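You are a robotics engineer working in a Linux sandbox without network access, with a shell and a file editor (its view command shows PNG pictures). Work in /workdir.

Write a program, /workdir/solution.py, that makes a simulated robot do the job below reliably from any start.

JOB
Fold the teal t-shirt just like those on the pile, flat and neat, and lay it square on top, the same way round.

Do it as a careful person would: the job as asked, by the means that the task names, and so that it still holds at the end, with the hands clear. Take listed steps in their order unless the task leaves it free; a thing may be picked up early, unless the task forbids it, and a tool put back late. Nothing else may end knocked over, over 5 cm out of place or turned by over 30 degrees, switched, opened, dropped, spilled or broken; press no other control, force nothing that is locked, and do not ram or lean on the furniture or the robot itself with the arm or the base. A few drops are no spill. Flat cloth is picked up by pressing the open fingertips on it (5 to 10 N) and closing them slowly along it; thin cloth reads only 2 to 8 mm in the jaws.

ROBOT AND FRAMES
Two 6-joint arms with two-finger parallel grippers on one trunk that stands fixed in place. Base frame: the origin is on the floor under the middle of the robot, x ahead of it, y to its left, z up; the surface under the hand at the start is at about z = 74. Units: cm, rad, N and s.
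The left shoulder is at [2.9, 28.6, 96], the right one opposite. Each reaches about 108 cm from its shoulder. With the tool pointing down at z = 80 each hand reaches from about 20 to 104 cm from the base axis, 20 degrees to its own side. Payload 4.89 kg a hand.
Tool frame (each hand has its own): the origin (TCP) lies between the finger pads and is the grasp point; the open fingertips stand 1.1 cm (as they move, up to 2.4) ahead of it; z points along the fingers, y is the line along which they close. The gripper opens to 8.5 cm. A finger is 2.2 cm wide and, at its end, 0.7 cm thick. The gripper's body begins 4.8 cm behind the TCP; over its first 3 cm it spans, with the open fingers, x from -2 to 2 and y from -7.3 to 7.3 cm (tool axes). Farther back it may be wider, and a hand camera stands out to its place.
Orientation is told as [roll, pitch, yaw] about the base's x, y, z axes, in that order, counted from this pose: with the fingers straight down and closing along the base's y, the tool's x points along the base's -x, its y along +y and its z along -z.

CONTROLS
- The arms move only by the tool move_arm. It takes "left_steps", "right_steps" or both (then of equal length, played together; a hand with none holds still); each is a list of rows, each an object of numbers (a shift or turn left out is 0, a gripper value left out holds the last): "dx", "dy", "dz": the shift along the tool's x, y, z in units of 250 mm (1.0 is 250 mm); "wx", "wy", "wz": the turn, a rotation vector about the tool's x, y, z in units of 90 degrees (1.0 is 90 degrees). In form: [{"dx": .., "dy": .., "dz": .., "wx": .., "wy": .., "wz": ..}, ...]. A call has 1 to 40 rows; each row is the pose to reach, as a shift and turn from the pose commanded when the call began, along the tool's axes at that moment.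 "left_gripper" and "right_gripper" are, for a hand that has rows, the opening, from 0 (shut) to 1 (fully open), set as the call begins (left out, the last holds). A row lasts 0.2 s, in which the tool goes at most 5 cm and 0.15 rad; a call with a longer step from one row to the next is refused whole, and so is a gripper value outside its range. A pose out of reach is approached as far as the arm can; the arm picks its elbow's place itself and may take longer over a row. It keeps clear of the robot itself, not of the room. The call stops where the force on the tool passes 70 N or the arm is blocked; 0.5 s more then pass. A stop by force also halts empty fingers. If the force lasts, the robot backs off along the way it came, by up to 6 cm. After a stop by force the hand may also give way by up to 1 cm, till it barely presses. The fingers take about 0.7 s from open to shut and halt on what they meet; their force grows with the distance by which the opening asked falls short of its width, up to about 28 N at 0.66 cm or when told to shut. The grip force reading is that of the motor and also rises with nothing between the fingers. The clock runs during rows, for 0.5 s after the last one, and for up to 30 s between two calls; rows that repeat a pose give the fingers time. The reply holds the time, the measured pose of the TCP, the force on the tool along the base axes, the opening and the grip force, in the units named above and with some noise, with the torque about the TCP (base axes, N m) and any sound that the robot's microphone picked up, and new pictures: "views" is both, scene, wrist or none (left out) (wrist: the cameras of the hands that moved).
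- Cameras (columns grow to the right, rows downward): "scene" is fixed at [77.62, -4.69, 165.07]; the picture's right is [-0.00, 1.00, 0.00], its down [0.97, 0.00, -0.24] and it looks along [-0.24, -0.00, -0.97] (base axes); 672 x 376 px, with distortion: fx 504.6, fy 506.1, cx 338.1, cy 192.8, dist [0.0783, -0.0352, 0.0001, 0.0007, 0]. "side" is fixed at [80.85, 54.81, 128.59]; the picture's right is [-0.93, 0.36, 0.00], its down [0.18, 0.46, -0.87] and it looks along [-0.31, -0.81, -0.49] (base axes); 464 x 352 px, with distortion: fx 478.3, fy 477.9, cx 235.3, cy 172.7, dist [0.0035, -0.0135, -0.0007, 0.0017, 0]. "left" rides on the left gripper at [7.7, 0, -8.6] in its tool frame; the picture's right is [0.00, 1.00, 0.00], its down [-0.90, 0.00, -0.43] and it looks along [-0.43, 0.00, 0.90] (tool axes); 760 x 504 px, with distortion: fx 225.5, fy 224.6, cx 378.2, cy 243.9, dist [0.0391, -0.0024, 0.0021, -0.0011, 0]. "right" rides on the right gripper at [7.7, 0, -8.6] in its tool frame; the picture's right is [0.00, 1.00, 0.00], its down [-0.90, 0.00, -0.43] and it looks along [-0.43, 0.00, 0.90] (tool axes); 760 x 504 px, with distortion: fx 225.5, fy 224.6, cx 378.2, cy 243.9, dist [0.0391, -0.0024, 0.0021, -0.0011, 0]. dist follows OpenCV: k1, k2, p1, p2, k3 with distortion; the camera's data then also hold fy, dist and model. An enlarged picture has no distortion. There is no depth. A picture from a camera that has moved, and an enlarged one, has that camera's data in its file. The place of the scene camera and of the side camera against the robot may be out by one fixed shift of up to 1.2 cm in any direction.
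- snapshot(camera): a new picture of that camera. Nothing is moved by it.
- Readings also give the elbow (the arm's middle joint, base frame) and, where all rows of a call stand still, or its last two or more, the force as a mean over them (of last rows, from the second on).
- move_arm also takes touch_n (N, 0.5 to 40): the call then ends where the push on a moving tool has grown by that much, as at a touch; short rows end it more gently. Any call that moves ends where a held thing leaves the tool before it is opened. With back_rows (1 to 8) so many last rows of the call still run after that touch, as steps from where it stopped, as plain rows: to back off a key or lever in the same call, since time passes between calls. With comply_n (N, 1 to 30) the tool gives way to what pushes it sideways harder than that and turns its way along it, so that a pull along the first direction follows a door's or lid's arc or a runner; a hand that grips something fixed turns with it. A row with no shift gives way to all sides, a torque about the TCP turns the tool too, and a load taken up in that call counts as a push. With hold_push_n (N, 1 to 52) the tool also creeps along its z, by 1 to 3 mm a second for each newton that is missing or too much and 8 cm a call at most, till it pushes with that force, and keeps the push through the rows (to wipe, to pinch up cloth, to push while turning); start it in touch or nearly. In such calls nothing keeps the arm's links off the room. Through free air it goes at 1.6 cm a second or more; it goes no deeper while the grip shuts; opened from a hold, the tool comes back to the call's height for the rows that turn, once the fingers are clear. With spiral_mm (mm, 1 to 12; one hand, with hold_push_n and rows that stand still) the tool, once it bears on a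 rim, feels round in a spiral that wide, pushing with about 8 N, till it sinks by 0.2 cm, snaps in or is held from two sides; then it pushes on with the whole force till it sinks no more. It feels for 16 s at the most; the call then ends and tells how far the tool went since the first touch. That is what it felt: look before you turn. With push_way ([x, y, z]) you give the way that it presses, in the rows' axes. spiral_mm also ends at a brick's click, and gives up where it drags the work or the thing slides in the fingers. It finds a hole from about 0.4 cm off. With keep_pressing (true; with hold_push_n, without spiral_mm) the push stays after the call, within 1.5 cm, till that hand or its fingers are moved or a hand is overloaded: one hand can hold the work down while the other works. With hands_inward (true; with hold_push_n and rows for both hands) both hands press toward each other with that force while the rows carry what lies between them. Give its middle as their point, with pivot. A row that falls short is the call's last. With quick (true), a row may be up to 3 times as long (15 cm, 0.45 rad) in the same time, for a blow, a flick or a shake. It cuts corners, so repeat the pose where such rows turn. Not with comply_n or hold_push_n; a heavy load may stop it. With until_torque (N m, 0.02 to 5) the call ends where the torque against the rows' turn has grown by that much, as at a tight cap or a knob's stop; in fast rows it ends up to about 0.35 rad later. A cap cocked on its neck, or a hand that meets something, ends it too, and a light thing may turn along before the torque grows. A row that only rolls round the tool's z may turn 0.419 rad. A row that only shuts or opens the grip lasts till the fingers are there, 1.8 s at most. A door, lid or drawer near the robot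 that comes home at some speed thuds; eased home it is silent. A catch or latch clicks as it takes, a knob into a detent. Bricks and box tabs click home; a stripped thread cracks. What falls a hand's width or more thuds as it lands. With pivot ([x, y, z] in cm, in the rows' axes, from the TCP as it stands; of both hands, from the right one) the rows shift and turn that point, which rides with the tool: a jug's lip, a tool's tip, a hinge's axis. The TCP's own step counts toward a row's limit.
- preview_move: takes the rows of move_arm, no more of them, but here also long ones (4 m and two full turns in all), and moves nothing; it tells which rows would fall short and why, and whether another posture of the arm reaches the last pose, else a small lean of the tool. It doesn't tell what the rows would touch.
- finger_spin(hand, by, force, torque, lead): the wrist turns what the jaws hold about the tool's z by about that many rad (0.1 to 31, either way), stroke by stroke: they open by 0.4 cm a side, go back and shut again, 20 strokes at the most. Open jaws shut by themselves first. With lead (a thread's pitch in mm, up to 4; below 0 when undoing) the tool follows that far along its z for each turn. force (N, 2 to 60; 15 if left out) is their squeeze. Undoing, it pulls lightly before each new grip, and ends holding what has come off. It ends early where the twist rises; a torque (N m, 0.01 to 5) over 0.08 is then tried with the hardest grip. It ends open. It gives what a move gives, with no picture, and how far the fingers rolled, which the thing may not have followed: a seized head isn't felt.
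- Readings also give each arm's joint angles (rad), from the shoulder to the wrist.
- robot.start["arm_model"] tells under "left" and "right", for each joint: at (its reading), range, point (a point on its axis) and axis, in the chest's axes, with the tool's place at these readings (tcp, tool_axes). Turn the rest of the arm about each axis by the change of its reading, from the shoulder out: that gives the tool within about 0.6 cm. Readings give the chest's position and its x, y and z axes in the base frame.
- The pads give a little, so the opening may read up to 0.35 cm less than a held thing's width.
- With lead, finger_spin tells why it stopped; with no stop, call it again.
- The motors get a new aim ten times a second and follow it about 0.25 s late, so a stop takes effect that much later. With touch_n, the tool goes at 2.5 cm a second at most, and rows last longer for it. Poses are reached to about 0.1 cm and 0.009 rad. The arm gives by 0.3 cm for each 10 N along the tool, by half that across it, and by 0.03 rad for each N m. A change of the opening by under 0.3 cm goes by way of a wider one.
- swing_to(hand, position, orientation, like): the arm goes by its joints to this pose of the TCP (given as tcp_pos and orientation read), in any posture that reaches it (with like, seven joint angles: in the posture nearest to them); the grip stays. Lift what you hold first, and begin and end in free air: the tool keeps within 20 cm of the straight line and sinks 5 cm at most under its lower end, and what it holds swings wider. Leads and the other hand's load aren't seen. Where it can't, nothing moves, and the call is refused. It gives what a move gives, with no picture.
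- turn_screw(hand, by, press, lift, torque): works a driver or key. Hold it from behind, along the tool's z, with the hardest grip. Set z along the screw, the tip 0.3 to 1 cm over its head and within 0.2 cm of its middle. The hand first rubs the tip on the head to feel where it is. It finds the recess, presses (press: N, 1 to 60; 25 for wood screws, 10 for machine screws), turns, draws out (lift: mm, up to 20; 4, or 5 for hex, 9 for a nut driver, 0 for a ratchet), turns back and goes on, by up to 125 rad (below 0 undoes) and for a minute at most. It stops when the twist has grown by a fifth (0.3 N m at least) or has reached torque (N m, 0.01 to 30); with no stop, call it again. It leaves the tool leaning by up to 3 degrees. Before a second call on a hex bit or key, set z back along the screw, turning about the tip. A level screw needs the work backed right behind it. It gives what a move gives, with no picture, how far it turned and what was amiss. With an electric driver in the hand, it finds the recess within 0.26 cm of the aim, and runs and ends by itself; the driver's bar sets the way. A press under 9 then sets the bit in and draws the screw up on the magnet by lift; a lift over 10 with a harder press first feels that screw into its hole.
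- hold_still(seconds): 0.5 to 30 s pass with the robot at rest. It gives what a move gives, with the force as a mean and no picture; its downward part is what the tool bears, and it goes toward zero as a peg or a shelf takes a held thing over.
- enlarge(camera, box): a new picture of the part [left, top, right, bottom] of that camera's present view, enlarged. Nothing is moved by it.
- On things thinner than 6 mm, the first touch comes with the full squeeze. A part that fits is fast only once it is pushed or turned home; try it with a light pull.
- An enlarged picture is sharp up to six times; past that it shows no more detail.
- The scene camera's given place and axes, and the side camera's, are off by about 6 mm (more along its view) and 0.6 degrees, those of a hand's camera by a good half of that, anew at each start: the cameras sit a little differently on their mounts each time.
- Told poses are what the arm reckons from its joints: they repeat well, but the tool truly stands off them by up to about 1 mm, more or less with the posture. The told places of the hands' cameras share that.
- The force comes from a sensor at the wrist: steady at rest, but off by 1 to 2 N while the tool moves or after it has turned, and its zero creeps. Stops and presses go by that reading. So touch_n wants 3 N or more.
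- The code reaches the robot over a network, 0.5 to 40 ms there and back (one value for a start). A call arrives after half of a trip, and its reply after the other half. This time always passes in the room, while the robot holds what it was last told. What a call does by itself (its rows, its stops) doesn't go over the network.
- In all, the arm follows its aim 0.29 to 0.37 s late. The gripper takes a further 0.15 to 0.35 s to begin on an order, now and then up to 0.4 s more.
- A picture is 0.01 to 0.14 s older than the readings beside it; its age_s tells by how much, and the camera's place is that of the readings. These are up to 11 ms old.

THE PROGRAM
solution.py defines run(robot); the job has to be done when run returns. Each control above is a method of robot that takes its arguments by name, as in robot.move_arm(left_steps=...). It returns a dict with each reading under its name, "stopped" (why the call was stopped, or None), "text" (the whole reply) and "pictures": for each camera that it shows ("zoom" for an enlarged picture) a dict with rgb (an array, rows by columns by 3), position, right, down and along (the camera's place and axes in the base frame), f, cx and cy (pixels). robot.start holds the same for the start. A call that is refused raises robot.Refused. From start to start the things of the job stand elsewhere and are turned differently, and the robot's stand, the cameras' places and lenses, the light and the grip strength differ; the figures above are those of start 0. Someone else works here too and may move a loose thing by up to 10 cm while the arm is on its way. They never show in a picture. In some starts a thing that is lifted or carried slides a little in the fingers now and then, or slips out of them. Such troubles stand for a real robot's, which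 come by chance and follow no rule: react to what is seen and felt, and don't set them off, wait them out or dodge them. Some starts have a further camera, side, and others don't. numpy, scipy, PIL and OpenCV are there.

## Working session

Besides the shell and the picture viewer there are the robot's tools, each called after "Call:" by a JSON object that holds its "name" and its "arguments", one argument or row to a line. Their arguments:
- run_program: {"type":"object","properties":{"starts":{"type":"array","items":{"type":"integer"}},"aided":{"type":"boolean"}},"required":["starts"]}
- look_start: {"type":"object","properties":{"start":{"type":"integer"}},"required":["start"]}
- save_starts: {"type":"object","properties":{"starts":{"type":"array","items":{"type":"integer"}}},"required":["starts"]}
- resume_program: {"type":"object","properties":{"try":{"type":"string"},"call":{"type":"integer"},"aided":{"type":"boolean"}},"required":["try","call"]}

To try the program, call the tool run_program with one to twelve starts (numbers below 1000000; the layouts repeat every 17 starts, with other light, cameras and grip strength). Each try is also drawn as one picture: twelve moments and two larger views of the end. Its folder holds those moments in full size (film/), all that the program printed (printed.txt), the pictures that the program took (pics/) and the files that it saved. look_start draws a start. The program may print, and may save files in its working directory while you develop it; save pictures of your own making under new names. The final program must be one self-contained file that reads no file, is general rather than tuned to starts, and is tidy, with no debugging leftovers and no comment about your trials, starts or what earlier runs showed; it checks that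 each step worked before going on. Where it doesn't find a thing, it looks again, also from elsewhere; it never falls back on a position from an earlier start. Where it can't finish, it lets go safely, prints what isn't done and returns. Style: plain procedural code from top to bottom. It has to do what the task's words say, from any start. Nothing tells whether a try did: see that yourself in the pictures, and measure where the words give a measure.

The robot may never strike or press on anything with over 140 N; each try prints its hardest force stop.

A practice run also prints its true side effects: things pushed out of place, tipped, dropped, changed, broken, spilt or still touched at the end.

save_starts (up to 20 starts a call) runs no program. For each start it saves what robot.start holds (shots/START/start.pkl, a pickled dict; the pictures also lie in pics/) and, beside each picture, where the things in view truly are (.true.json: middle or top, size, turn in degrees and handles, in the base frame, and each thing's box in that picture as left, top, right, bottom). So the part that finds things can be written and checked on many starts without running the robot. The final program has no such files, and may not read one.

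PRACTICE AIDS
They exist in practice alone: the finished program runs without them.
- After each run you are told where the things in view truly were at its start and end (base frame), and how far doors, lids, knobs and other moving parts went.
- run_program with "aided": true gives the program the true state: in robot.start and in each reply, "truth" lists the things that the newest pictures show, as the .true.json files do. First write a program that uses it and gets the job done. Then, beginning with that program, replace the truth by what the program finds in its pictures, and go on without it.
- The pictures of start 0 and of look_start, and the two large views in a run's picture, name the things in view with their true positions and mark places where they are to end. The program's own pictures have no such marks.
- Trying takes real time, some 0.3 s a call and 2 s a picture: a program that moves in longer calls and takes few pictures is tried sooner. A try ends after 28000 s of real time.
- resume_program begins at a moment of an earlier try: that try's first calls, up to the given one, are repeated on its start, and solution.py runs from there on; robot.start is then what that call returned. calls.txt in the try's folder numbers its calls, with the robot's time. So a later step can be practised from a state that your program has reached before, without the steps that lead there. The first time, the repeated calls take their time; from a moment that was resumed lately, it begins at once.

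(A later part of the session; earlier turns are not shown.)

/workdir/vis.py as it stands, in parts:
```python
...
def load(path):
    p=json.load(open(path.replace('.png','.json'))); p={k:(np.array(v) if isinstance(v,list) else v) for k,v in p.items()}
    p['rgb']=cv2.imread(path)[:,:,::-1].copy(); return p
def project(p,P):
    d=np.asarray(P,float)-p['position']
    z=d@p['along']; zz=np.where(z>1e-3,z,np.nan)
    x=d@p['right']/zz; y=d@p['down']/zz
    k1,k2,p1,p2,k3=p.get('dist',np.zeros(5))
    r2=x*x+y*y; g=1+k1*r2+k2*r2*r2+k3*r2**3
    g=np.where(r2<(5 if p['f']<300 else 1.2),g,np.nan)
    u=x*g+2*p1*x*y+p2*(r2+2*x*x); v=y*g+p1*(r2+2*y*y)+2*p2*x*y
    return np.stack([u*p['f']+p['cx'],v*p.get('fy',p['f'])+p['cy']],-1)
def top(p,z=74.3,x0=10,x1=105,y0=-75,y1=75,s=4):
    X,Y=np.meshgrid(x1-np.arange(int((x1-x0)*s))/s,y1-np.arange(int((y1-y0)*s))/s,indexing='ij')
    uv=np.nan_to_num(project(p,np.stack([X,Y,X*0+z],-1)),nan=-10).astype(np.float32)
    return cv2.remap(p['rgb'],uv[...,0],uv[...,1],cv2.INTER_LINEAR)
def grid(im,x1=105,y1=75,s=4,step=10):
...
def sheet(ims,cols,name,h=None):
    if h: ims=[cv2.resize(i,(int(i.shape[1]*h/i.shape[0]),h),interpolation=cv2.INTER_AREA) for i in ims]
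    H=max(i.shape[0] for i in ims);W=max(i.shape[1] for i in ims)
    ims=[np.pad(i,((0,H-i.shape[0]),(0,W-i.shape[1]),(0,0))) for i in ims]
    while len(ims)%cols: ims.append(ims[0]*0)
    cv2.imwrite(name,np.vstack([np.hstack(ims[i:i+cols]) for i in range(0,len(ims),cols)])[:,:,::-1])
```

View /workdir/tmp/a.png

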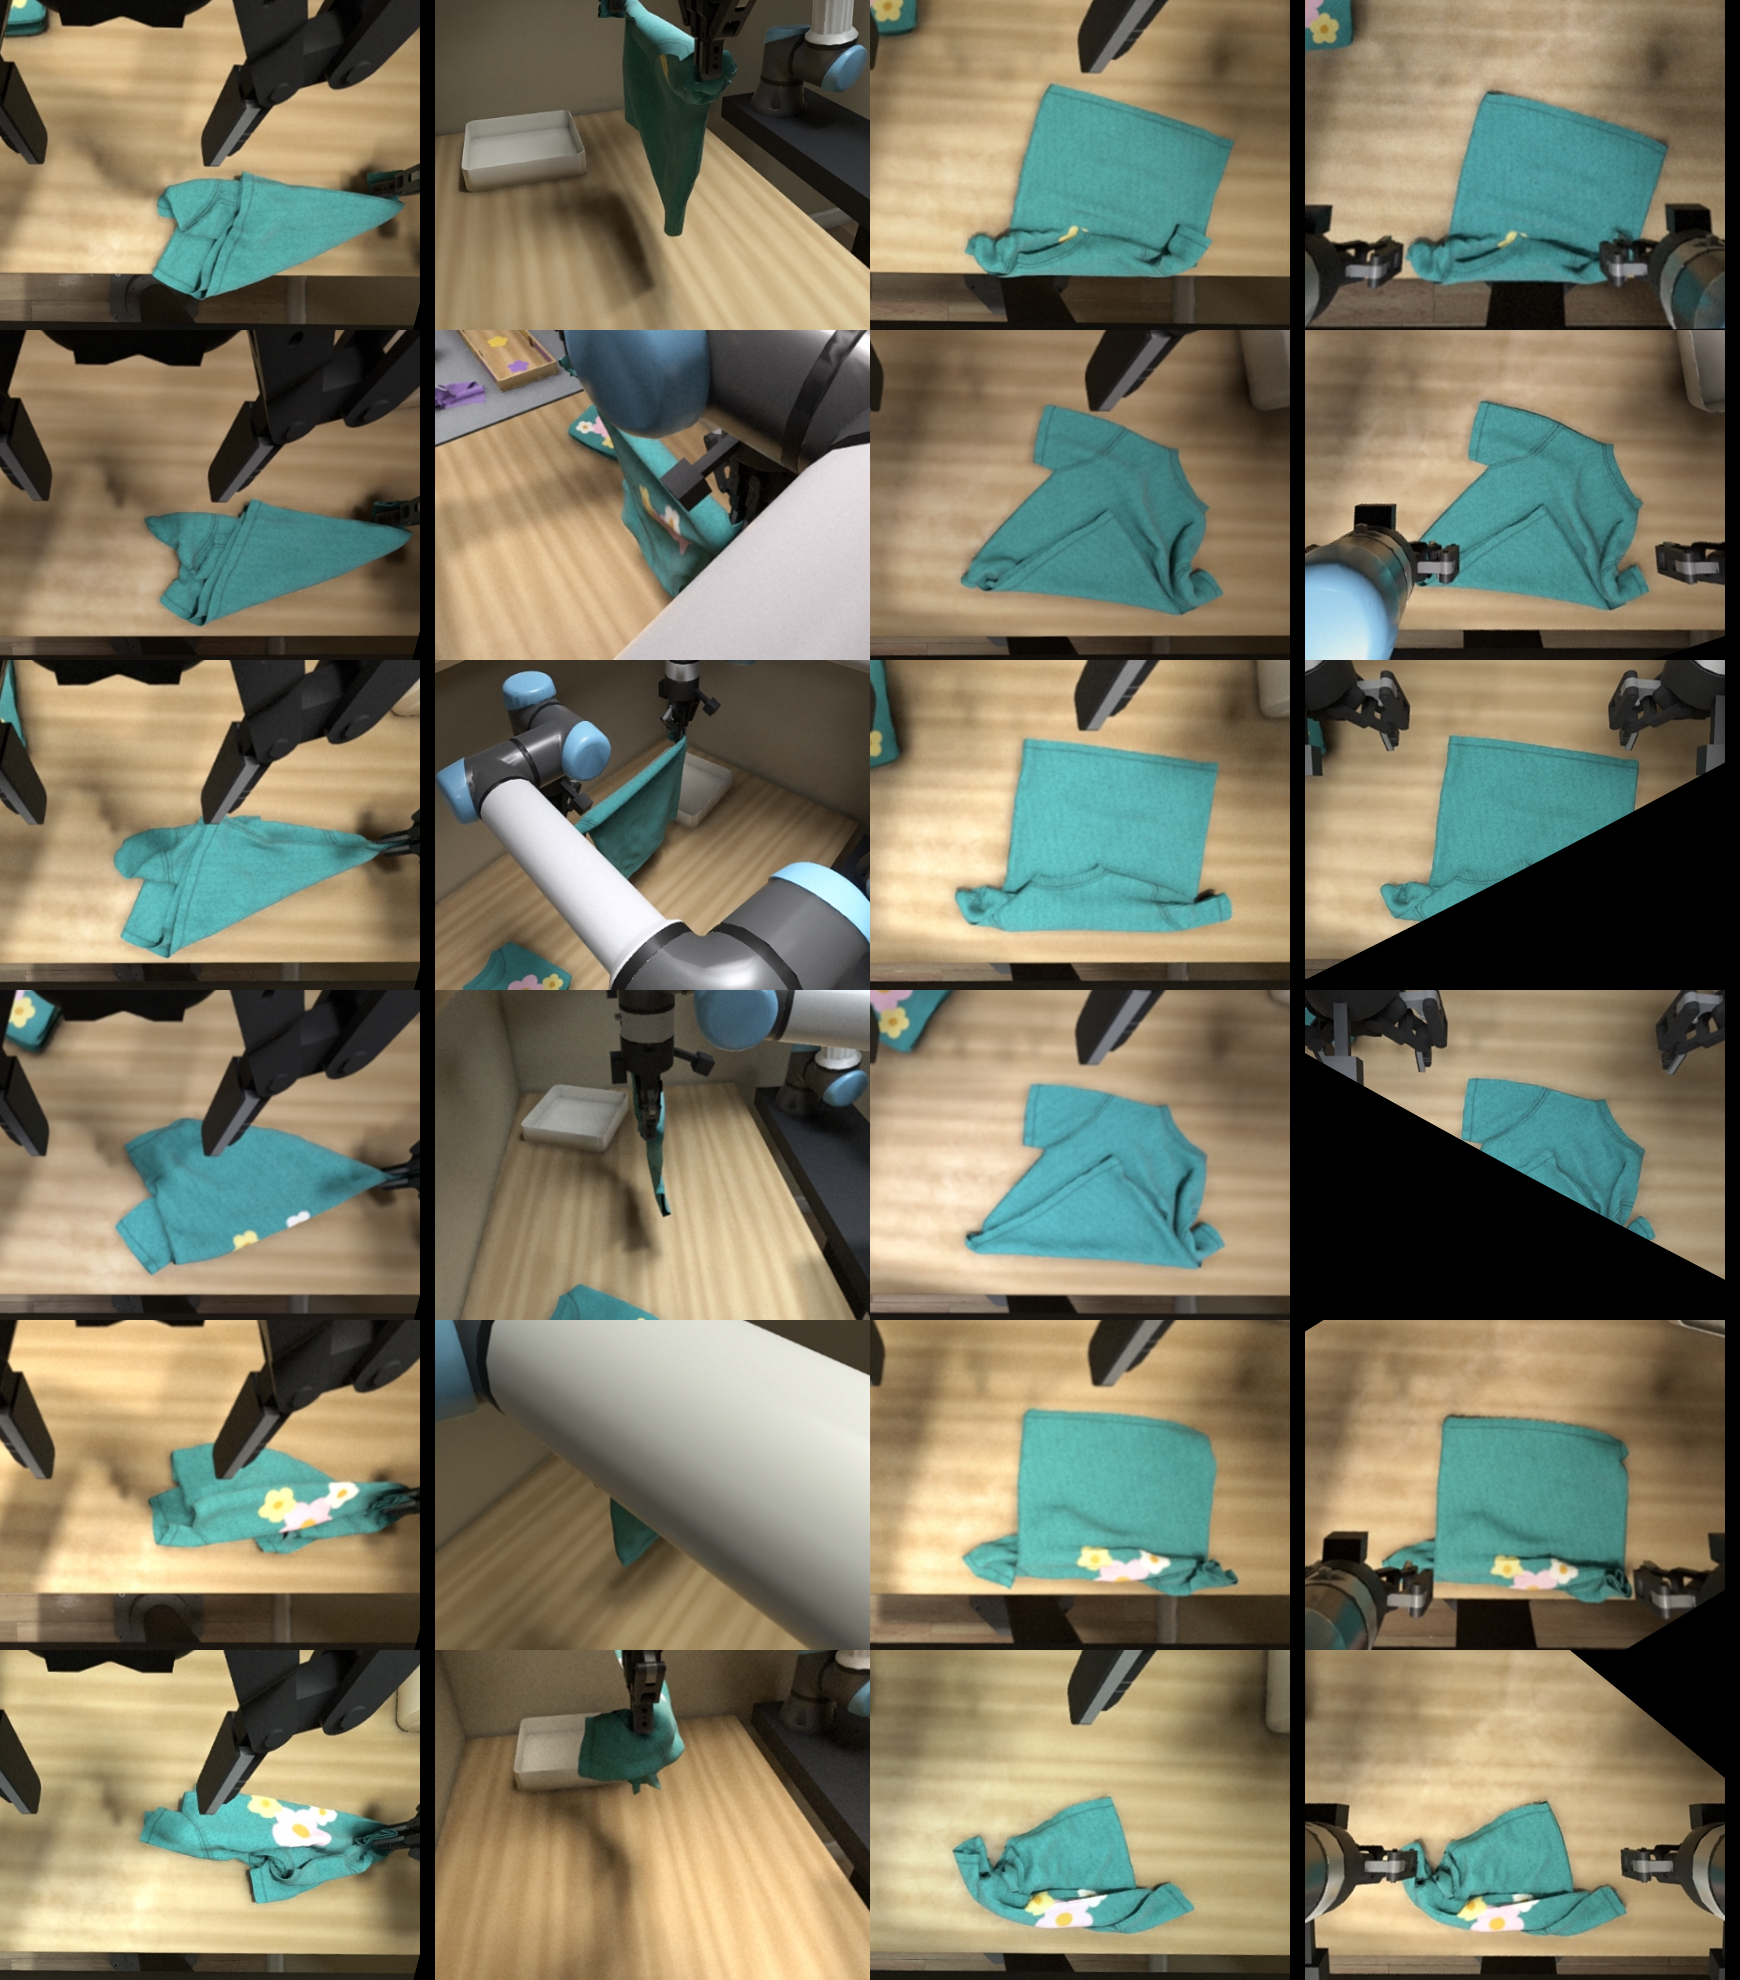

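```bash
cd /workdir; cat > lib0.py <<'EOF'
import time
import numpy as np
import cv2
from scipy.spatial.transform import Rotation as Rot

DOWN = np.diag([-1.0, 1.0, -1.0])
S = {}
CMD = {}
LOG = []
TZ = 74.0

def note(reply):
    for k, v in reply.items():
        if k not in ('pictures', 'text'):
            S[k] = v
    return reply

def pose(hand):
    return np.array(S[hand + '_tcp_pos'], float), Rot.from_euler('xyz', S[hand + '_orientation']).as_matrix() @ DOWN

def ori(yaw=0.0, lean=(0, 0)):
    return Rot.from_rotvec([lean[1], -lean[0], 0]).as_matrix() @ Rot.from_euler('z', yaw).as_matrix() @ DOWN

def tip(xy, h, yaw, lean=(0, 0)):
    R = ori(yaw, lean)
    return np.array([xy[0], xy[1], TZ + h]) - 2.4 * R[:, 2], R

def begin(robot):
    note(robot.start)
    for h in ('left', 'right'):
        CMD[h] = pose(h)

def rows_for(hand, poses):
    p0, R0 = CMD[hand]
    out = []
    prev = np.zeros(3)
    for p, R in poses:
        d = R0.T @ (np.asarray(p, float) - p0) / 25.0
        w = Rot.from_matrix(R0.T @ R).as_rotvec()
        if np.linalg.norm(w - prev) > 3:
            w = w * (1 - 2 * np.pi / np.linalg.norm(w))
        prev = w
        w = w / (np.pi / 2)
        out.append(dict(dx=float(d[0]), dy=float(d[1]), dz=float(d[2]), wx=float(w[0]), wy=float(w[1]), wz=float(w[2])))
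    return out

def play(robot, paths, grip=None, **kw):
    n = max(len(v) for v in paths.values())
    paths = {h: list(v) + [v[-1]] * (n - len(v)) for h, v in paths.items()}
    views = kw.pop('views', None)
    for i in range(0, n, 40):
        a = dict(kw)
        for h, v in paths.items():
            a[h + '_steps'] = rows_for(h, v[i:i + 40])
            if grip and h in grip:
                a[h + '_gripper'] = float(grip[h])
        if views and i + 40 >= n:
            a['views'] = views
        t = time.time()
        r = note(robot.move_arm(**a))
        short = []
        for h, v in paths.items():
            CMD[h] = v[i:i + 40][-1]
            if r['stopped'] or 'hold_push_n' in kw or np.linalg.norm(pose(h)[0] - CMD[h][0]) > 1.5:
                CMD[h] = pose(h)
        log('t=%.1f real %.0f' % (r['clock'], time.time() - t), (r['stopped'] or '')[:70], *[l[:200] for l in r['text'].split('\n') if 'reach' in l or 'short' in l or 'sound' in l], *[(h, S[h + '_tcp_pos'], S[h + '_contact_force'], S[h + '_opening'], S[h + '_finger_force']) for h in paths])
        if r['stopped']:
            break
    return r

def log(*a):
    with open('log.txt', 'a') as f:
        print(*a, file=f)

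def line(a, b, n):
    w = Rot.from_matrix(a[1].T @ b[1]).as_rotvec()
    return [(a[0] + (np.asarray(b[0], float) - a[0]) * t, a[1] @ Rot.from_rotvec(w * t).as_matrix()) for t in np.arange(1, n + 1) / n]

def via(robot, ways, step=4.6, grip=None, rest=0, **kw):
    paths = {h: [] for h in ways}
    last = {h: CMD[h] for h in ways}
    for i in range(max(len(w) for w in ways.values())):
        n = 1
        goals = {}
        for h, w in ways.items():
            g = w[min(i, len(w) - 1)]
            goals[h] = (np.asarray(g[0], float), last[h][1] if g[1] is None else g[1])
            n = max(n, int(np.ceil(np.linalg.norm(goals[h][0] - last[h][0]) / step)), int(np.ceil(Rot.from_matrix(last[h][1].T @ goals[h][1]).magnitude() / 0.14)))
        for h in ways:
            paths[h] += line(last[h], goals[h], n)
            last[h] = goals[h]
    return play(robot, {h: p + [p[-1]] * rest for h, p in paths.items()}, grip, **kw)

def tr(r):
    for t in r.get('truth') or []:
        if t['name']=='teal t-shirt':
            log('TRUE', t['centre'], t['own_corners'], t['neck'], t['lies_open'], t['top_z'], t['corners']); return t

def which(robot):
    L=[53.31,53.79,62.7,53.92,67.02,49.31,57.32,49.78,62.07,56.0,60.56,63.45,59.98,59.37,58.88,67.13,67.71]
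    return int(np.argmin(np.abs(np.array(L)-robot.start['left_tcp_pos'][0])))

def pinch(robot, pts, op=4.0, h=1.0, views=None, mode='push'):
    via(robot, {k:[tip(p,7,a),tip(p,h,a)] for k,(p,a) in pts.items()}, grip={k:op/8.5 for k in pts})
    if mode=='pos':
        via(robot, {k:[tip(p,-0.2,a)] for k,(p,a) in pts.items()})
        return via(robot, {k:[CMD[k]] for k in pts}, grip={k:0 for k in pts}, views=views)
    if len(pts)==1:
        via(robot, {k:[tip(p,-1,a)] for k,(p,a) in pts.items()}, touch_n=4)
    else:
        via(robot, {k:[tip(p,0.0,a)] for k,(p,a) in pts.items()})
    return via(robot, {k:[CMD[k]] for k in pts}, grip={k:0 for k in pts}, hold_push_n=7, rest=1, views=views)

def release(robot, hands, op=4.0):
    via(robot, {k:[CMD[k]] for k in hands}, grip={k:op/8.5 for k in hands})

def look(robot, x=52, z=116, y=0):
    w={}
    for k,s in (('left',1),('right',-1)):
        p,R=CMD[k]
        w[k]=[(p-R[:,2]*4+[0,0,3] if p[2]<90 else p,None),([x,y+15*s,z],ori())]
    return via(robot,w,views='both')
EOF
cat > exp.py <<'EOF'
def unit(v):
    v=np.array(v[:2],float); return v/np.linalg.norm(v)
def along(v, near=0.0):
    "yaw with the jaws closing along v"
    a=np.arctan2(v[1],v[0])-np.pi/2
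    return near+(a-near+np.pi/2)%np.pi-np.pi/2
def both(f):
    return {'left':f(1),'right':f(-1)}
SG={'left':1,'right':-1}

def foldpath(p,q,yaw,lean,hf=0.75,h0=1.0):
    p,q=np.array(p),np.array(q); d=np.linalg.norm(q-p)/2; v=unit(q-p)
    out=[]
    for t in np.linspace(0,1,9)[1:]:
        a=t*np.pi
        s=(1-np.cos(a))/2*0.5+t*0.5
        out.append(tip(p+(q-p)*s, hf*d*np.sin(a)+h0*t, yaw, -v*lean*t))
    return out

def run(robot):
    begin(robot)
    t=tr(robot.start); c=np.array(t['centre'][:2])-[74.3,-4.2]
    k=which(robot); log('k',k)
    piles=[q for q in robot.start['truth'] if q['name'].startswith('folded')]
    mode='pos' if k%4==3 else 'push'
    via(robot,{'left':[([45,36,104],ori())]})
    pinch(robot,{'right':(c+[83.0,-9.8],0)},op=6 if k%2 else 5.2)
    p=CMD['right'][0]
    via(robot,{'right':[(p+[-3,0,15],None),([44,15,124],ori(-1.4)),([41,20,120],None),([41,8,111],None),([41,-24,80],None)]})
    t=tr(via(robot,{'left':[([45,16,104],ori())]},views='wrist'))
    oc=np.array(t['own_corners']); v=unit(np.array(t['centre'])-oc[2])
    pinch(robot,{'left':(oc[2][:2]+1.8*v,along(v,0.7))},op=4.5)
    via(robot,{h:[(CMD[h][0]+[0,-3*s,10],None),([58,16*s,114],ori())] for h,s in SG.items()})
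    via(robot,{h:[([58,26*s,114],None)] for h,s in SG.items()},touch_n=3)
    w=CMD['left'][0][1]-0.4
    via(robot,both(lambda s:[([66,w*s,108],None),([54,w*s,96],None),([35,w*s,78],None)]))
    release(robot,SG)
    t=tr(look(robot))
    log('--- hem')
    oc=np.array(t['own_corners'])[:,:2]
    hl,hr=(oc[0],oc[1]) if oc[0][1]>oc[1][1] else (oc[1],oc[0])
    e=unit(hl-hr); u=np.array([-e[1],e[0]])
    if np.linalg.norm(hl-hr)<26: return
    ang=[0,0.8,np.pi/2][k%3]
    a0=np.arctan2(e[1],e[0])-np.pi/2
    ins=[(1.0,1.8),(1.3,1.3),(1.8,1.0)][k%3]
    op=3.5 if k<6 else 4.5
    pinch(robot,{'left':(hl-ins[0]*e+ins[1]*u,a0-ang),'right':(hr+ins[0]*e+ins[1]*u,a0+ang)},op=op,mode=mode)
    w=13.0
    via(robot,both(lambda s:[tip((52,w*s),18,-ang*s),tip((40,w*s),42,-ang*s)]))
    r=via(robot,both(lambda s:[tip((40,18*s),42,-ang*s)]),touch_n=3,views='wrist'); tr(r)
    w=CMD['left'][0][1]-0.5
    ln=0.5 if k%2 else 0.0
    via(robot,both(lambda s:[tip((27,w*s),41,-ang*s),tip((37,w*s),31,-ang*s),tip((64,w*s),4,-ang*s,(-ln,0)),tip((67,w*s),0.6,-ang*s,(-ln,0))]),step=4)
    release(robot,SG,op)
    t=tr(look(robot))
    robot.enlarge(camera='left',box=[120,0,560,290])
    log('--- sides')
    oc=np.array(t['own_corners'])[:,:2]
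    hm=(oc[0]+oc[1])/2; u=unit(np.array(t['neck'][:2])-hm); e=np.array([u[1],-u[0]]); e*=np.sign(e[1])
    L=np.linalg.norm(np.array(t['neck'][:2])-hm)+1.2
    P=lambda a,b: hm+a*e+b*u
    a0=along(e)
    V=k%3; F=9.0; ln=0.5 if k>=6 else 0.0
    for h,s in SG.items():
        o='right' if h=='left' else 'left'
        sl=oc[2] if (oc[2]-hm)@e*s>0 else oc[3]
        sa,sb=abs((sl-hm)@e),(sl-hm)@u
        log('sleeve',sa,sb,L)
        if V==0: pts={h:(sa-3.0,sb-4),o:(14.5,2.0)}
        if V==1: pts={h:(sa-4.0,sb-6)}
        if V==2: pts={h:(14.8,19),o:(14.5,2.0)}
        if len(pts)==1: via(robot,{o:[(CMD[o][0]+[0,0,8] if CMD[o][0][2]<90 else CMD[o][0],None),([48,-28*s,100],ori())]})
        pinch(robot,{j:(P(a*s,b),a0) for j,(a,b) in pts.items()},op=4,mode=mode)
        via(robot,{j:foldpath(P(a*s,b),P((2*F-a+0.5)*s,b),a0,ln) for j,(a,b) in pts.items()},step=3)
        release(robot,pts)
        tr(look(robot))
    if V==1:
        pinch(robot,{h:(P(14.5*s,2),a0) for h,s in SG.items()},op=3,mode=mode) if False else None
    log('--- cross')
    a1=along(u,np.pi/2); top=22.3
    b=L-4.0
    if k%2==0:
        pts={'left':(7.5,a1),'right':(-7.5,a1-np.pi)}
        pts={h:(a,y-np.pi*SG[h]) for h,(a,y) in pts.items()}
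    else:
        pts={'left':(7.8,a0),'right':(-7.8,a0)}
    if k%2==0: pts={'left':(7.8,a1),'right':(-7.8,a1-np.pi)}; pts={h:(a,y-np.pi*SG[h]) for h,(a,y) in pts.items()}
    pinch(robot,{h:(P(a,b),y) for h,(a,y) in pts.items()},op=4 if k%2==0 else 3,h=1.6)
    f=L-top
    via(robot,{h:foldpath(P(a,b),P(a,2*f-b+1.5),y,0.5,h0=1.2) for h,(a,y) in pts.items()},step=3)
    release(robot,SG,3)
    r=look(robot); t=tr(r)
    piles+=[q for q in r['truth'] if q['name'].startswith('folded')]
    log('--- carry')
    pile=max(piles,key=lambda q:q['centre'][2]); pa=np.radians(pile['yaw']+90); pu=np.array([np.cos(pa),np.sin(pa)]); pc=np.array(pile['centre'][:2])
    cs=np.array(t['corners'])[:,:2]; f=((cs-hm)@u).max(); mid=np.mean([((cs-hm)@e).max(),((cs-hm)@e).min()])
    via(robot,{'right':[([50,-25,100],ori())]})
    T=(k//2)%3
    if T==0: pinch(robot,{'left':(P(mid,f-1.6),a1)},op=6,h=2.5)
    if T==1: pinch(robot,{'left':(P(mid,f-2.6),a1)},op=8.4,h=2.5)
    if T==2:
        l=-u*0.75
        def low(b,z):
            p,R=tip(P(mid,b),z,a1,l); y=R[:,1]*np.sign(R[2,1]); return p+y*(2.5+0.6),R
        via(robot,{'left':[low(f+2,8),low(f+1.5,0.2),low(f-3,0.1)]},grip={'left':5/8.5},step=3)
        via(robot,{'left':[CMD['left']]},grip={'left':0})
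    p0=P(mid,f-1.5)
    a2=pa+np.pi/2
    via(robot,{'left':[tip(p0-u*8,12,a1,-u*0.4),tip(p0-u*15,30,a1,-u*0.4)]},step=3,views='both')
    robot.snapshot(camera='side'); robot.snapshot(camera='right')
    tr(via(robot,{'left':[tip(pc+pu*9,30,a2,pu*0.4)]},step=3,views='both',rest=2))
    via(robot,{'left':[tip(pc+pu*10,26,a2,pu*0.4),tip(pc+pu*4,20.5,a2,pu*0.5),tip(pc-pu*9.8,6.2,a2,pu*0.75)]},step=2.5)
    release(robot,['left'],4)
    p,R=CMD['left']
    via(robot,{'left':[(p-np.r_[pu*4,-1],None),(p-np.r_[pu*6,-10],None),(np.r_[pc,104],ori())]},views='both')
    tr(S)
    robot.enlarge(camera='left',box=[250,80,510,300])
EOF
cat lib0.py exp.py > solution.py
cat > fake.py <<'EOF'
"""Dry run of the motions against the reach model: no physics."""
import pickle, json, sys, numpy as np, kin
from scipy.spatial.transform import Rotation as Rot
class Refused(Exception): pass
class Fake:
    Refused=Refused
    def __init__(s,n,truth):
        s.start=pickle.load(open(f'/workdir/shots/{n}/start.pkl','rb')); s.st=dict(s.start); s.truth=truth
        s.start['truth']=[t for c in ('scene','left') for t in json.load(open(f'/workdir/shots/{n}/pics/000_{c}.true.json'))['things']]
        s.q={h:np.array(s.start[h+'_joint angles'])[kin.J] for h in ('left','right')}; s.n=0
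    def move_arm(s,**a):
        n=0; s.n+=1
        for h in ('left','right'):
            rows=a.get(h+'_steps')
            if not rows: continue
            assert len(rows)<=40
            p0=np.array(s.st[h+'_tcp_pos']); R0=Rot.from_euler('xyz',s.st[h+'_orientation']).as_matrix()@kin.DOWN
            pp,RR=p0,R0; worst=0
            if a.get('touch_n') and abs(rows[-1]['dz'])<0.01: rows=rows[:1]
            for r in rows:
                p=p0+R0@np.array([r['dx'],r['dy'],r['dz']])*25; R=R0@Rot.from_rotvec(np.array([r['wx'],r['wy'],r['wz']])*np.pi/2).as_matrix()
                assert np.linalg.norm(p-pp)<5.01 and Rot.from_matrix(RR.T@R).magnitude()<0.151
                pp,RR=p,R; s.q[h],e=kin.ik(h,p,R,s.q[h]); worst=max(worst,e)
            if worst>0.2: print('call',s.n,h,'short by %.1f'%worst,p.round(),s.q[h].round(2))
            s.st[h+'_tcp_pos']=list(p.round(2)); s.st[h+'_orientation']=list(Rot.from_matrix(R@kin.DOWN).as_euler('xyz')); n=len(rows)
        s.st['clock']+=n*0.2+0.5; s.st['truth']=s.truth(s)
        return dict(s.st)
    def enlarge(s,**a): return dict(s.st)
    snapshot=enlarge
EOF
cat > tmp/dry.py <<'EOF'
import sys; sys.path.insert(0,'/workdir')
import fake, solution, os
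os.chdir('/workdir/tmp')
def truth(s):
    if s.n<9: oc=[[42,1,77],[27,15,74],[39,16,74],[40,-24,77]]; nk=[0,0,0]
    elif s.n<16: oc=[[57,-20,77],[60,10,74],[35,20,74],[35,-20,77]]; nk=[0,0,0]
    else: oc=[[68,-15.5,77],[68,15.5,74],[37,24,74],[37,-24,77]]; nk=[30,0,0]
    return [dict(name='teal t-shirt',centre=[45,-3,75],own_corners=oc,neck=nk,lies_open=1,top_z=76,corners=[[51,-9,0],[51,9,0],[73,9,0],[73,-9,0]])]
for n in (0,1,4):
    f=fake.Fake(n,truth); solution.run(f); print(n,f.n,f.st['clock'])
EOF
python3 tmp/dry.py
```

```text
0 49 100.30000000000005
1 51 101.50000000000006
4 50 102.20000000000003
```

Call:
{"name": "run_program", "arguments": {
  "starts": [0,1,2,3,4,5,6,7,8,9,10,11],
  "aided": true
}}

```text
start 0: the program ran to its end; ended at 37 s after 14 calls; force stops 0; side effects: none; picture: runs/005_start0/film.png
truly, at the start (base frame, cm): teal t-shirt middle [74.3, -4.2, 76.2], its own corners (two of the hem, then the upper outer ends) [[79.4, -3.5, 74.5], [77.6, -4.4, 74.2], [70.5, 1.5, 74.1], [82.7, -12.0, 74.1]], the middle of its top edge [69.5, -8.6, 74.2], 23% lying open; shirt basket middle [75.5, -49.2, 77.0], turned -93.0 degrees; folded teal t-shirt middle [74.4, 35.5, 77.1], turned -89.0 degrees; folded teal t-shirt middle [75.4, 35.9, 75.0], turned -91.0 degrees
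truly, at the end (base frame, cm): teal t-shirt middle [38.1, 3.1, 75.5], its own corners (two of the hem, then the upper outer ends) [[44.1, 7.1, 76.5], [36.3, 22.7, 74.2], [35.1, 18.1, 74.7], [30.9, -17.2, 74.4]], the middle of its top edge [48.7, -0.2, 74.5], 35% lying open

start 1: the program ran to its end; ended at 140 s after 55 calls; force stops 0; side effects: none; picture: runs/005_start1/film.png
truly, at the start (base frame, cm): teal t-shirt middle [69.3, 5.8, 76.2], its own corners (two of the hem, then the upper outer ends) [[74.4, 6.5, 74.5], [72.6, 5.6, 74.2], [65.5, 11.5, 74.1], [77.7, -2.0, 74.1]], the middle of its top edge [64.5, 1.4, 74.2], 23% lying open; shirt basket middle [72.2, -39.6, 77.0], turned -80.0 degrees; folded teal t-shirt middle [80.0, 44.5, 77.1], turned -68.0 degrees; folded teal t-shirt middle [80.8, 45.3, 75.0], turned -71.0 degrees
truly, at the end (base frame, cm): teal t-shirt middle [79.9, 44.2, 79.8], its own corners (two of the hem, then the upper outer ends) [[90.3, 45.5, 78.3], [81.6, 54.5, 78.3], [79.4, 55.0, 76.1], [86.2, 39.8, 78.3]], the middle of its top edge [84.5, 52.0, 79.8], 29% lying open; folded teal t-shirt middle [80.0, 44.5, 77.1], turned -68.0 degrees; folded teal t-shirt middle [80.8, 45.3, 75.0], turned -71.0 degrees; shirt basket middle [72.2, -39.6, 77.0], turned -80.0 degrees

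start 2: the program ran to its end; ended at 35 s after 14 calls; force stops 0; side effects: none; picture: runs/005_start2/film.png
truly, at the start (base frame, cm): teal t-shirt middle [69.3, 0.8, 76.2], its own corners (two of the hem, then the upper outer ends) [[74.4, 1.5, 74.5], [72.6, 0.6, 74.2], [65.5, 6.5, 74.1], [77.7, -7.0, 74.1]], the middle of its top edge [64.5, -3.6, 74.2], 23% lying open; folded teal t-shirt middle [61.9, 40.0, 77.1], turned -78.0 degrees; folded teal t-shirt middle [63.0, 41.2, 75.0], turned -81.0 degrees; shirt basket middle [74.1, -41.8, 77.0], turned -86.0 degrees
truly, at the end (base frame, cm): teal t-shirt middle [37.5, 3.5, 75.4], its own corners (two of the hem, then the upper outer ends) [[46.9, 6.2, 75.8], [34.8, 23.8, 74.2], [35.3, 16.3, 74.4], [31.5, -18.4, 74.6]], the middle of its top edge [48.9, -0.5, 75.1], 37% lying open

start 3: the program ran to its end; ended at 131 s after 53 calls; force stops 0; side effects: none; picture: runs/005_start3/film.png
truly, at the start (base frame, cm): teal t-shirt middle [69.3, -4.2, 76.2], its own corners (two of the hem, then the upper outer ends) [[74.4, -3.5, 74.5], [72.6, -4.4, 74.2], [65.5, 1.5, 74.1], [77.7, -12.0, 74.1]], the middle of its top edge [64.5, -8.6, 74.2], 23% lying open; shirt basket middle [77.4, -48.0, 77.0], turned -110.0 degrees; folded teal t-shirt middle [72.1, 29.9, 77.1], turned -121.0 degrees; folded teal t-shirt middle [73.0, 30.2, 75.0], turned -124.0 degrees
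truly, at the end (base frame, cm): teal t-shirt middle [68.1, 30.2, 79.8], its own corners (two of the hem, then the upper outer ends) [[77.1, 18.7, 79.1], [72.1, 29.7, 81.0], [68.7, 42.8, 76.4], [71.1, 19.3, 74.3]], the middle of its top edge [72.8, 31.4, 81.4], 25% lying open; folded teal t-shirt middle [72.1, 29.9, 77.1], turned -121.0 degrees; folded teal t-shirt middle [73.0, 30.2, 75.0], turned -124.0 degrees; shirt basket middle [77.4, -48.0, 77.0], turned -110.0 degrees

start 4: the program ran to its end; ended at 131 s after 54 calls; force stops 0; side effects: none; picture: runs/005_start4/film.png
truly, at the start (base frame, cm): teal t-shirt middle [74.3, 5.8, 76.2], its own corners (two of the hem, then the upper outer ends) [[79.4, 6.5, 74.5], [77.6, 5.6, 74.2], [70.5, 11.5, 74.1], [82.7, -2.0, 74.1]], the middle of its top edge [69.5, 1.4, 74.2], 23% lying open; folded teal t-shirt middle [76.2, 45.7, 77.1], turned -98.0 degrees; folded teal t-shirt middle [77.2, 45.3, 75.0], turned -100.0 degrees
truly, at the end (base frame, cm): teal t-shirt middle [73.8, 46.7, 80.0], its own corners (two of the hem, then the upper outer ends) [[82.6, 38.6, 78.5], [84.5, 52.3, 79.0], [81.9, 51.0, 78.2], [71.9, 39.8, 78.2]], the middle of its top edge [81.0, 44.1, 81.7], 25% lying open; folded teal t-shirt middle [76.2, 45.7, 77.1], turned -98.0 degrees; folded teal t-shirt middle [77.2, 45.3, 75.0], turned -100.0 degrees; shirt basket middle [80.7, -42.0, 77.0], turned -104.0 degrees

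start 5: the program ran to its end; ended at 125 s after 52 calls; force stops 0; side effects: none; picture: runs/005_start5/film.png
truly, at the start (base frame, cm): teal t-shirt middle [69.3, 5.8, 76.2], its own corners (two of the hem, then the upper outer ends) [[74.4, 6.5, 74.5], [72.6, 5.6, 74.2], [65.5, 11.5, 74.1], [77.7, -2.0, 74.1]], the middle of its top edge [64.5, 1.4, 74.2], 23% lying open; folded teal t-shirt middle [68.2, 44.6, 77.1], turned -87.0 degrees; folded teal t-shirt middle [69.3, 45.2, 75.0], turned -89.0 degrees
truly, at the end (base frame, cm): teal t-shirt middle [67.9, 44.0, 79.5], its own corners (two of the hem, then the upper outer ends) [[73.4, 33.8, 76.9], [73.9, 47.4, 79.6], [74.3, 47.8, 78.3], [73.6, 37.6, 78.3]], the middle of its top edge [78.8, 46.9, 80.1], 31% lying open; folded teal t-shirt middle [68.2, 44.6, 77.1], turned -87.0 degrees; folded teal t-shirt middle [69.3, 45.2, 75.0], turned -89.0 degrees; shirt basket middle [69.6, -44.5, 77.0], turned -92.0 degrees

start 6: the program ran to its end; ended at 35 s after 14 calls; force stops 0; side effects: none; picture: runs/005_start6/film.png
truly, at the start (base frame, cm): teal t-shirt middle [69.3, 5.8, 76.2], its own corners (two of the hem, then the upper outer ends) [[74.4, 6.5, 74.5], [72.6, 5.6, 74.2], [65.5, 11.5, 74.1], [77.7, -2.0, 74.1]], the middle of its top edge [64.5, 1.4, 74.2], 23% lying open; folded teal t-shirt middle [63.2, 35.1, 77.1], turned -81.0 degrees; folded teal t-shirt middle [64.3, 36.3, 75.0], turned -83.0 degrees; shirt basket middle [74.6, -36.7, 77.0], turned -66.0 degrees
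truly, at the end (base frame, cm): teal t-shirt middle [36.7, 3.8, 75.4], its own corners (two of the hem, then the upper outer ends) [[44.8, 8.1, 77.3], [33.6, 23.5, 74.2], [35.0, 17.2, 74.6], [31.5, -18.6, 74.9]], the middle of its top edge [46.6, 0.3, 74.7], 36% lying open

start 7: the program ran to its end; ended at 38 s after 14 calls; force stops 0; side effects: none; picture: runs/005_start7/film.png
truly, at the start (base frame, cm): teal t-shirt middle [74.3, 5.8, 76.2], its own corners (two of the hem, then the upper outer ends) [[79.4, 6.5, 74.5], [77.6, 5.6, 74.2], [70.5, 11.5, 74.1], [82.7, -2.0, 74.1]], the middle of its top edge [69.5, 1.4, 74.2], 23% lying open; folded teal t-shirt middle [66.6, 40.9, 77.1], turned -114.0 degrees; folded teal t-shirt middle [67.5, 41.3, 75.0], turned -117.0 degrees; shirt basket middle [74.9, -41.3, 77.0], turned -82.0 degrees
truly, at the end (base frame, cm): teal t-shirt middle [36.0, 3.5, 75.4], its own corners (two of the hem, then the upper outer ends) [[46.6, 2.8, 75.8], [31.3, 21.8, 74.2], [34.7, 20.8, 75.4], [32.1, -20.5, 74.1]], the middle of its top edge [44.7, 0.2, 74.3], 34% lying open

start 8: the program ran to its end; ended at 39 s after 14 calls; force stops 0; side effects: none; picture: runs/005_start8/film.png
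truly, at the start (base frame, cm): teal t-shirt middle [69.3, 5.8, 76.2], its own corners (two of the hem, then the upper outer ends) [[74.4, 6.5, 74.5], [72.6, 5.6, 74.2], [65.5, 11.5, 74.1], [77.7, -2.0, 74.1]], the middle of its top edge [64.5, 1.4, 74.2], 23% lying open; folded teal t-shirt middle [71.3, 43.9, 77.1], turned -70.0 degrees; folded teal t-shirt middle [72.1, 44.8, 75.0], turned -72.0 degrees; shirt basket middle [72.5, -43.5, 77.0], turned -90.0 degrees
truly, at the end (base frame, cm): teal t-shirt middle [37.9, 1.3, 75.2], its own corners (two of the hem, then the upper outer ends) [[39.6, 3.0, 76.3], [45.5, 14.1, 74.2], [35.6, 20.9, 74.1], [32.1, -20.4, 74.4]], the middle of its top edge [42.3, 2.5, 75.0], 35% lying open

start 9: the program ran to its end; ended at 40 s after 14 calls; force stops 0; side effects: none; picture: runs/005_start9/film.png
truly, at the start (base frame, cm): teal t-shirt middle [69.3, 5.8, 76.2], its own corners (two of the hem, then the upper outer ends) [[74.4, 6.5, 74.5], [72.6, 5.6, 74.2], [65.5, 11.5, 74.1], [77.7, -2.0, 74.1]], the middle of its top edge [64.5, 1.4, 74.2], 23% lying open; folded teal t-shirt middle [77.8, 37.1, 77.1], turned -110.0 degrees; shirt basket middle [72.6, -37.9, 77.0], turned -70.0 degrees; folded teal t-shirt middle [78.7, 37.4, 75.0], turned -113.0 degrees
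truly, at the end (base frame, cm): teal t-shirt middle [36.0, 3.1, 75.4], its own corners (two of the hem, then the upper outer ends) [[45.3, 5.8, 75.4], [30.3, 24.1, 74.2], [35.1, 19.5, 74.5], [32.1, -20.1, 74.1]], the middle of its top edge [45.9, 0.0, 74.3], 37% lying open

start 10: the program ran to its end; ended at 139 s after 54 calls; force stops 0; side effects: none; picture: runs/005_start10/film.png
truly, at the start (base frame, cm): teal t-shirt middle [69.3, 5.8, 76.2], its own corners (two of the hem, then the upper outer ends) [[74.4, 6.5, 74.5], [72.6, 5.6, 74.2], [65.5, 11.5, 74.1], [77.7, -2.0, 74.1]], the middle of its top edge [64.5, 1.4, 74.2], 23% lying open; folded teal t-shirt middle [62.8, 37.4, 77.1], turned -61.0 degrees; folded teal t-shirt middle [63.4, 37.8, 75.0], turned -64.0 degrees; shirt basket middle [71.9, -41.5, 77.0], turned -106.0 degrees
truly, at the end (base frame, cm): teal t-shirt middle [60.7, 36.3, 80.2], its own corners (two of the hem, then the upper outer ends) [[71.7, 37.1, 78.3], [63.5, 47.3, 78.4], [62.2, 43.6, 78.3], [66.4, 34.1, 78.8]], the middle of its top edge [68.8, 38.3, 80.8], 25% lying open; folded teal t-shirt middle [62.8, 37.4, 77.1], turned -61.0 degrees; folded teal t-shirt middle [63.4, 37.8, 75.0], turned -64.0 degrees; shirt basket middle [71.9, -41.5, 77.0], turned -106.0 degrees

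start 11: the program ran to its end; ended at 135 s after 52 calls; force stops 0; side effects: none; picture: runs/005_start11/film.png
truly, at the start (base frame, cm): teal t-shirt middle [69.3, 5.8, 76.2], its own corners (two of the hem, then the upper outer ends) [[74.4, 6.5, 74.5], [72.6, 5.6, 74.2], [65.5, 11.5, 74.1], [77.7, -2.0, 74.1]], the middle of its top edge [64.5, 1.4, 74.2], 23% lying open; folded teal t-shirt middle [63.7, 39.5, 77.1], turned -67.0 degrees; folded teal t-shirt middle [64.5, 40.2, 75.0], turned -69.0 degrees; shirt basket middle [76.3, -37.9, 77.0], turned -100.0 degrees
truly, at the end (base frame, cm): teal t-shirt middle [61.9, 38.5, 80.0], its own corners (two of the hem, then the upper outer ends) [[75.2, 34.3, 78.3], [66.5, 41.6, 81.5], [56.9, 41.3, 78.3], [69.8, 35.6, 78.2]], the middle of its top edge [69.3, 44.8, 81.7], 26% lying open; folded teal t-shirt middle [63.7, 39.5, 77.1], turned -67.0 degrees; folded teal t-shirt middle [64.5, 40.2, 75.0], turned -69.0 degrees; shirt basket middle [76.3, -37.9, 77.0], turned -100.0 degrees
```

```bash
ls /workdir/runs /workdir/runs/005_start0 /workdir/runs/005_start0/pics | tr '\n' ' '
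```

```text
/workdir/runs: 002_start0 003_start0 003_start1 003_start2 003_start3 004_start0 004_start1 004_start2 004_start3 004_start4 004_start5 004_start6 004_start7 005_start0 005_start1 005_start10 005_start11 005_start2 005_start3 005_start4 005_start5 005_start6 005_start7 005_start8 005_start9  /workdir/runs/005_start0: calls.txt film film.png log.txt pics printed.txt solution.py  /workdir/runs/005_start0/pics: 000_left.json 000_left.png 000_right.json 000_right.png 000_scene.json 000_scene.png 000_side.json 000_side.png 008_left.json 008_left.png 019_left.json 019_left.png 019_right.json 019_right.png 019_scene.json 019_scene.png 
```

```bash
cd /workdir; cat > story.py <<'EOF'
import sys,glob,os
from vis import *
def merged(d,n,kw):
    fs=[f'{d}/pics/{n}_{h}.png' for h in ('left','right')]
    ims=[top(load(f),**kw) for f in fs if os.path.exists(f)]
    if len(ims)==1: return ims[0]
    a,b=ims; da=a.astype(int).sum(2)<170
    a=a.copy(); a[da]=b[da]; return a
if __name__=='__main__':
    run=sys.argv[1]; rows=[]
    for s in sys.argv[2].split(','):
        d=f'runs/{run}_start{s}'
        ns=sorted({os.path.basename(f)[:3] for f in glob.glob(d+'/pics/*_left.png')})[1:]
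        ims=[]
        for n in ns:
            p=load(f'{d}/pics/{n}_left.png')
            if p['position'][2]>108 and abs(p['position'][1]-15)<1.5 and p['position'][0]>36:
                im=grid(merged(d,n,dict(x0=18,x1=80,y0=-31,y1=31,s=5)),80,31,5); cv2.putText(im,f'{s}:{n}',(20,30),0,0.6,(0,0,0),2); ims.append(im)
        rows.append(ims)
    m=max(map(len,rows))
    sheet([r[i] if i<len(r) else rows[0][0]*0 for r in rows for i in range(m)],m,'tmp/a.png')
EOF
python3 story.py 005 1,3,4,5,10,11; cp tmp/a.png tmp/b.png;  python3 story.py 005 0,2,6,7,8,9
```

```text
(no output)
```

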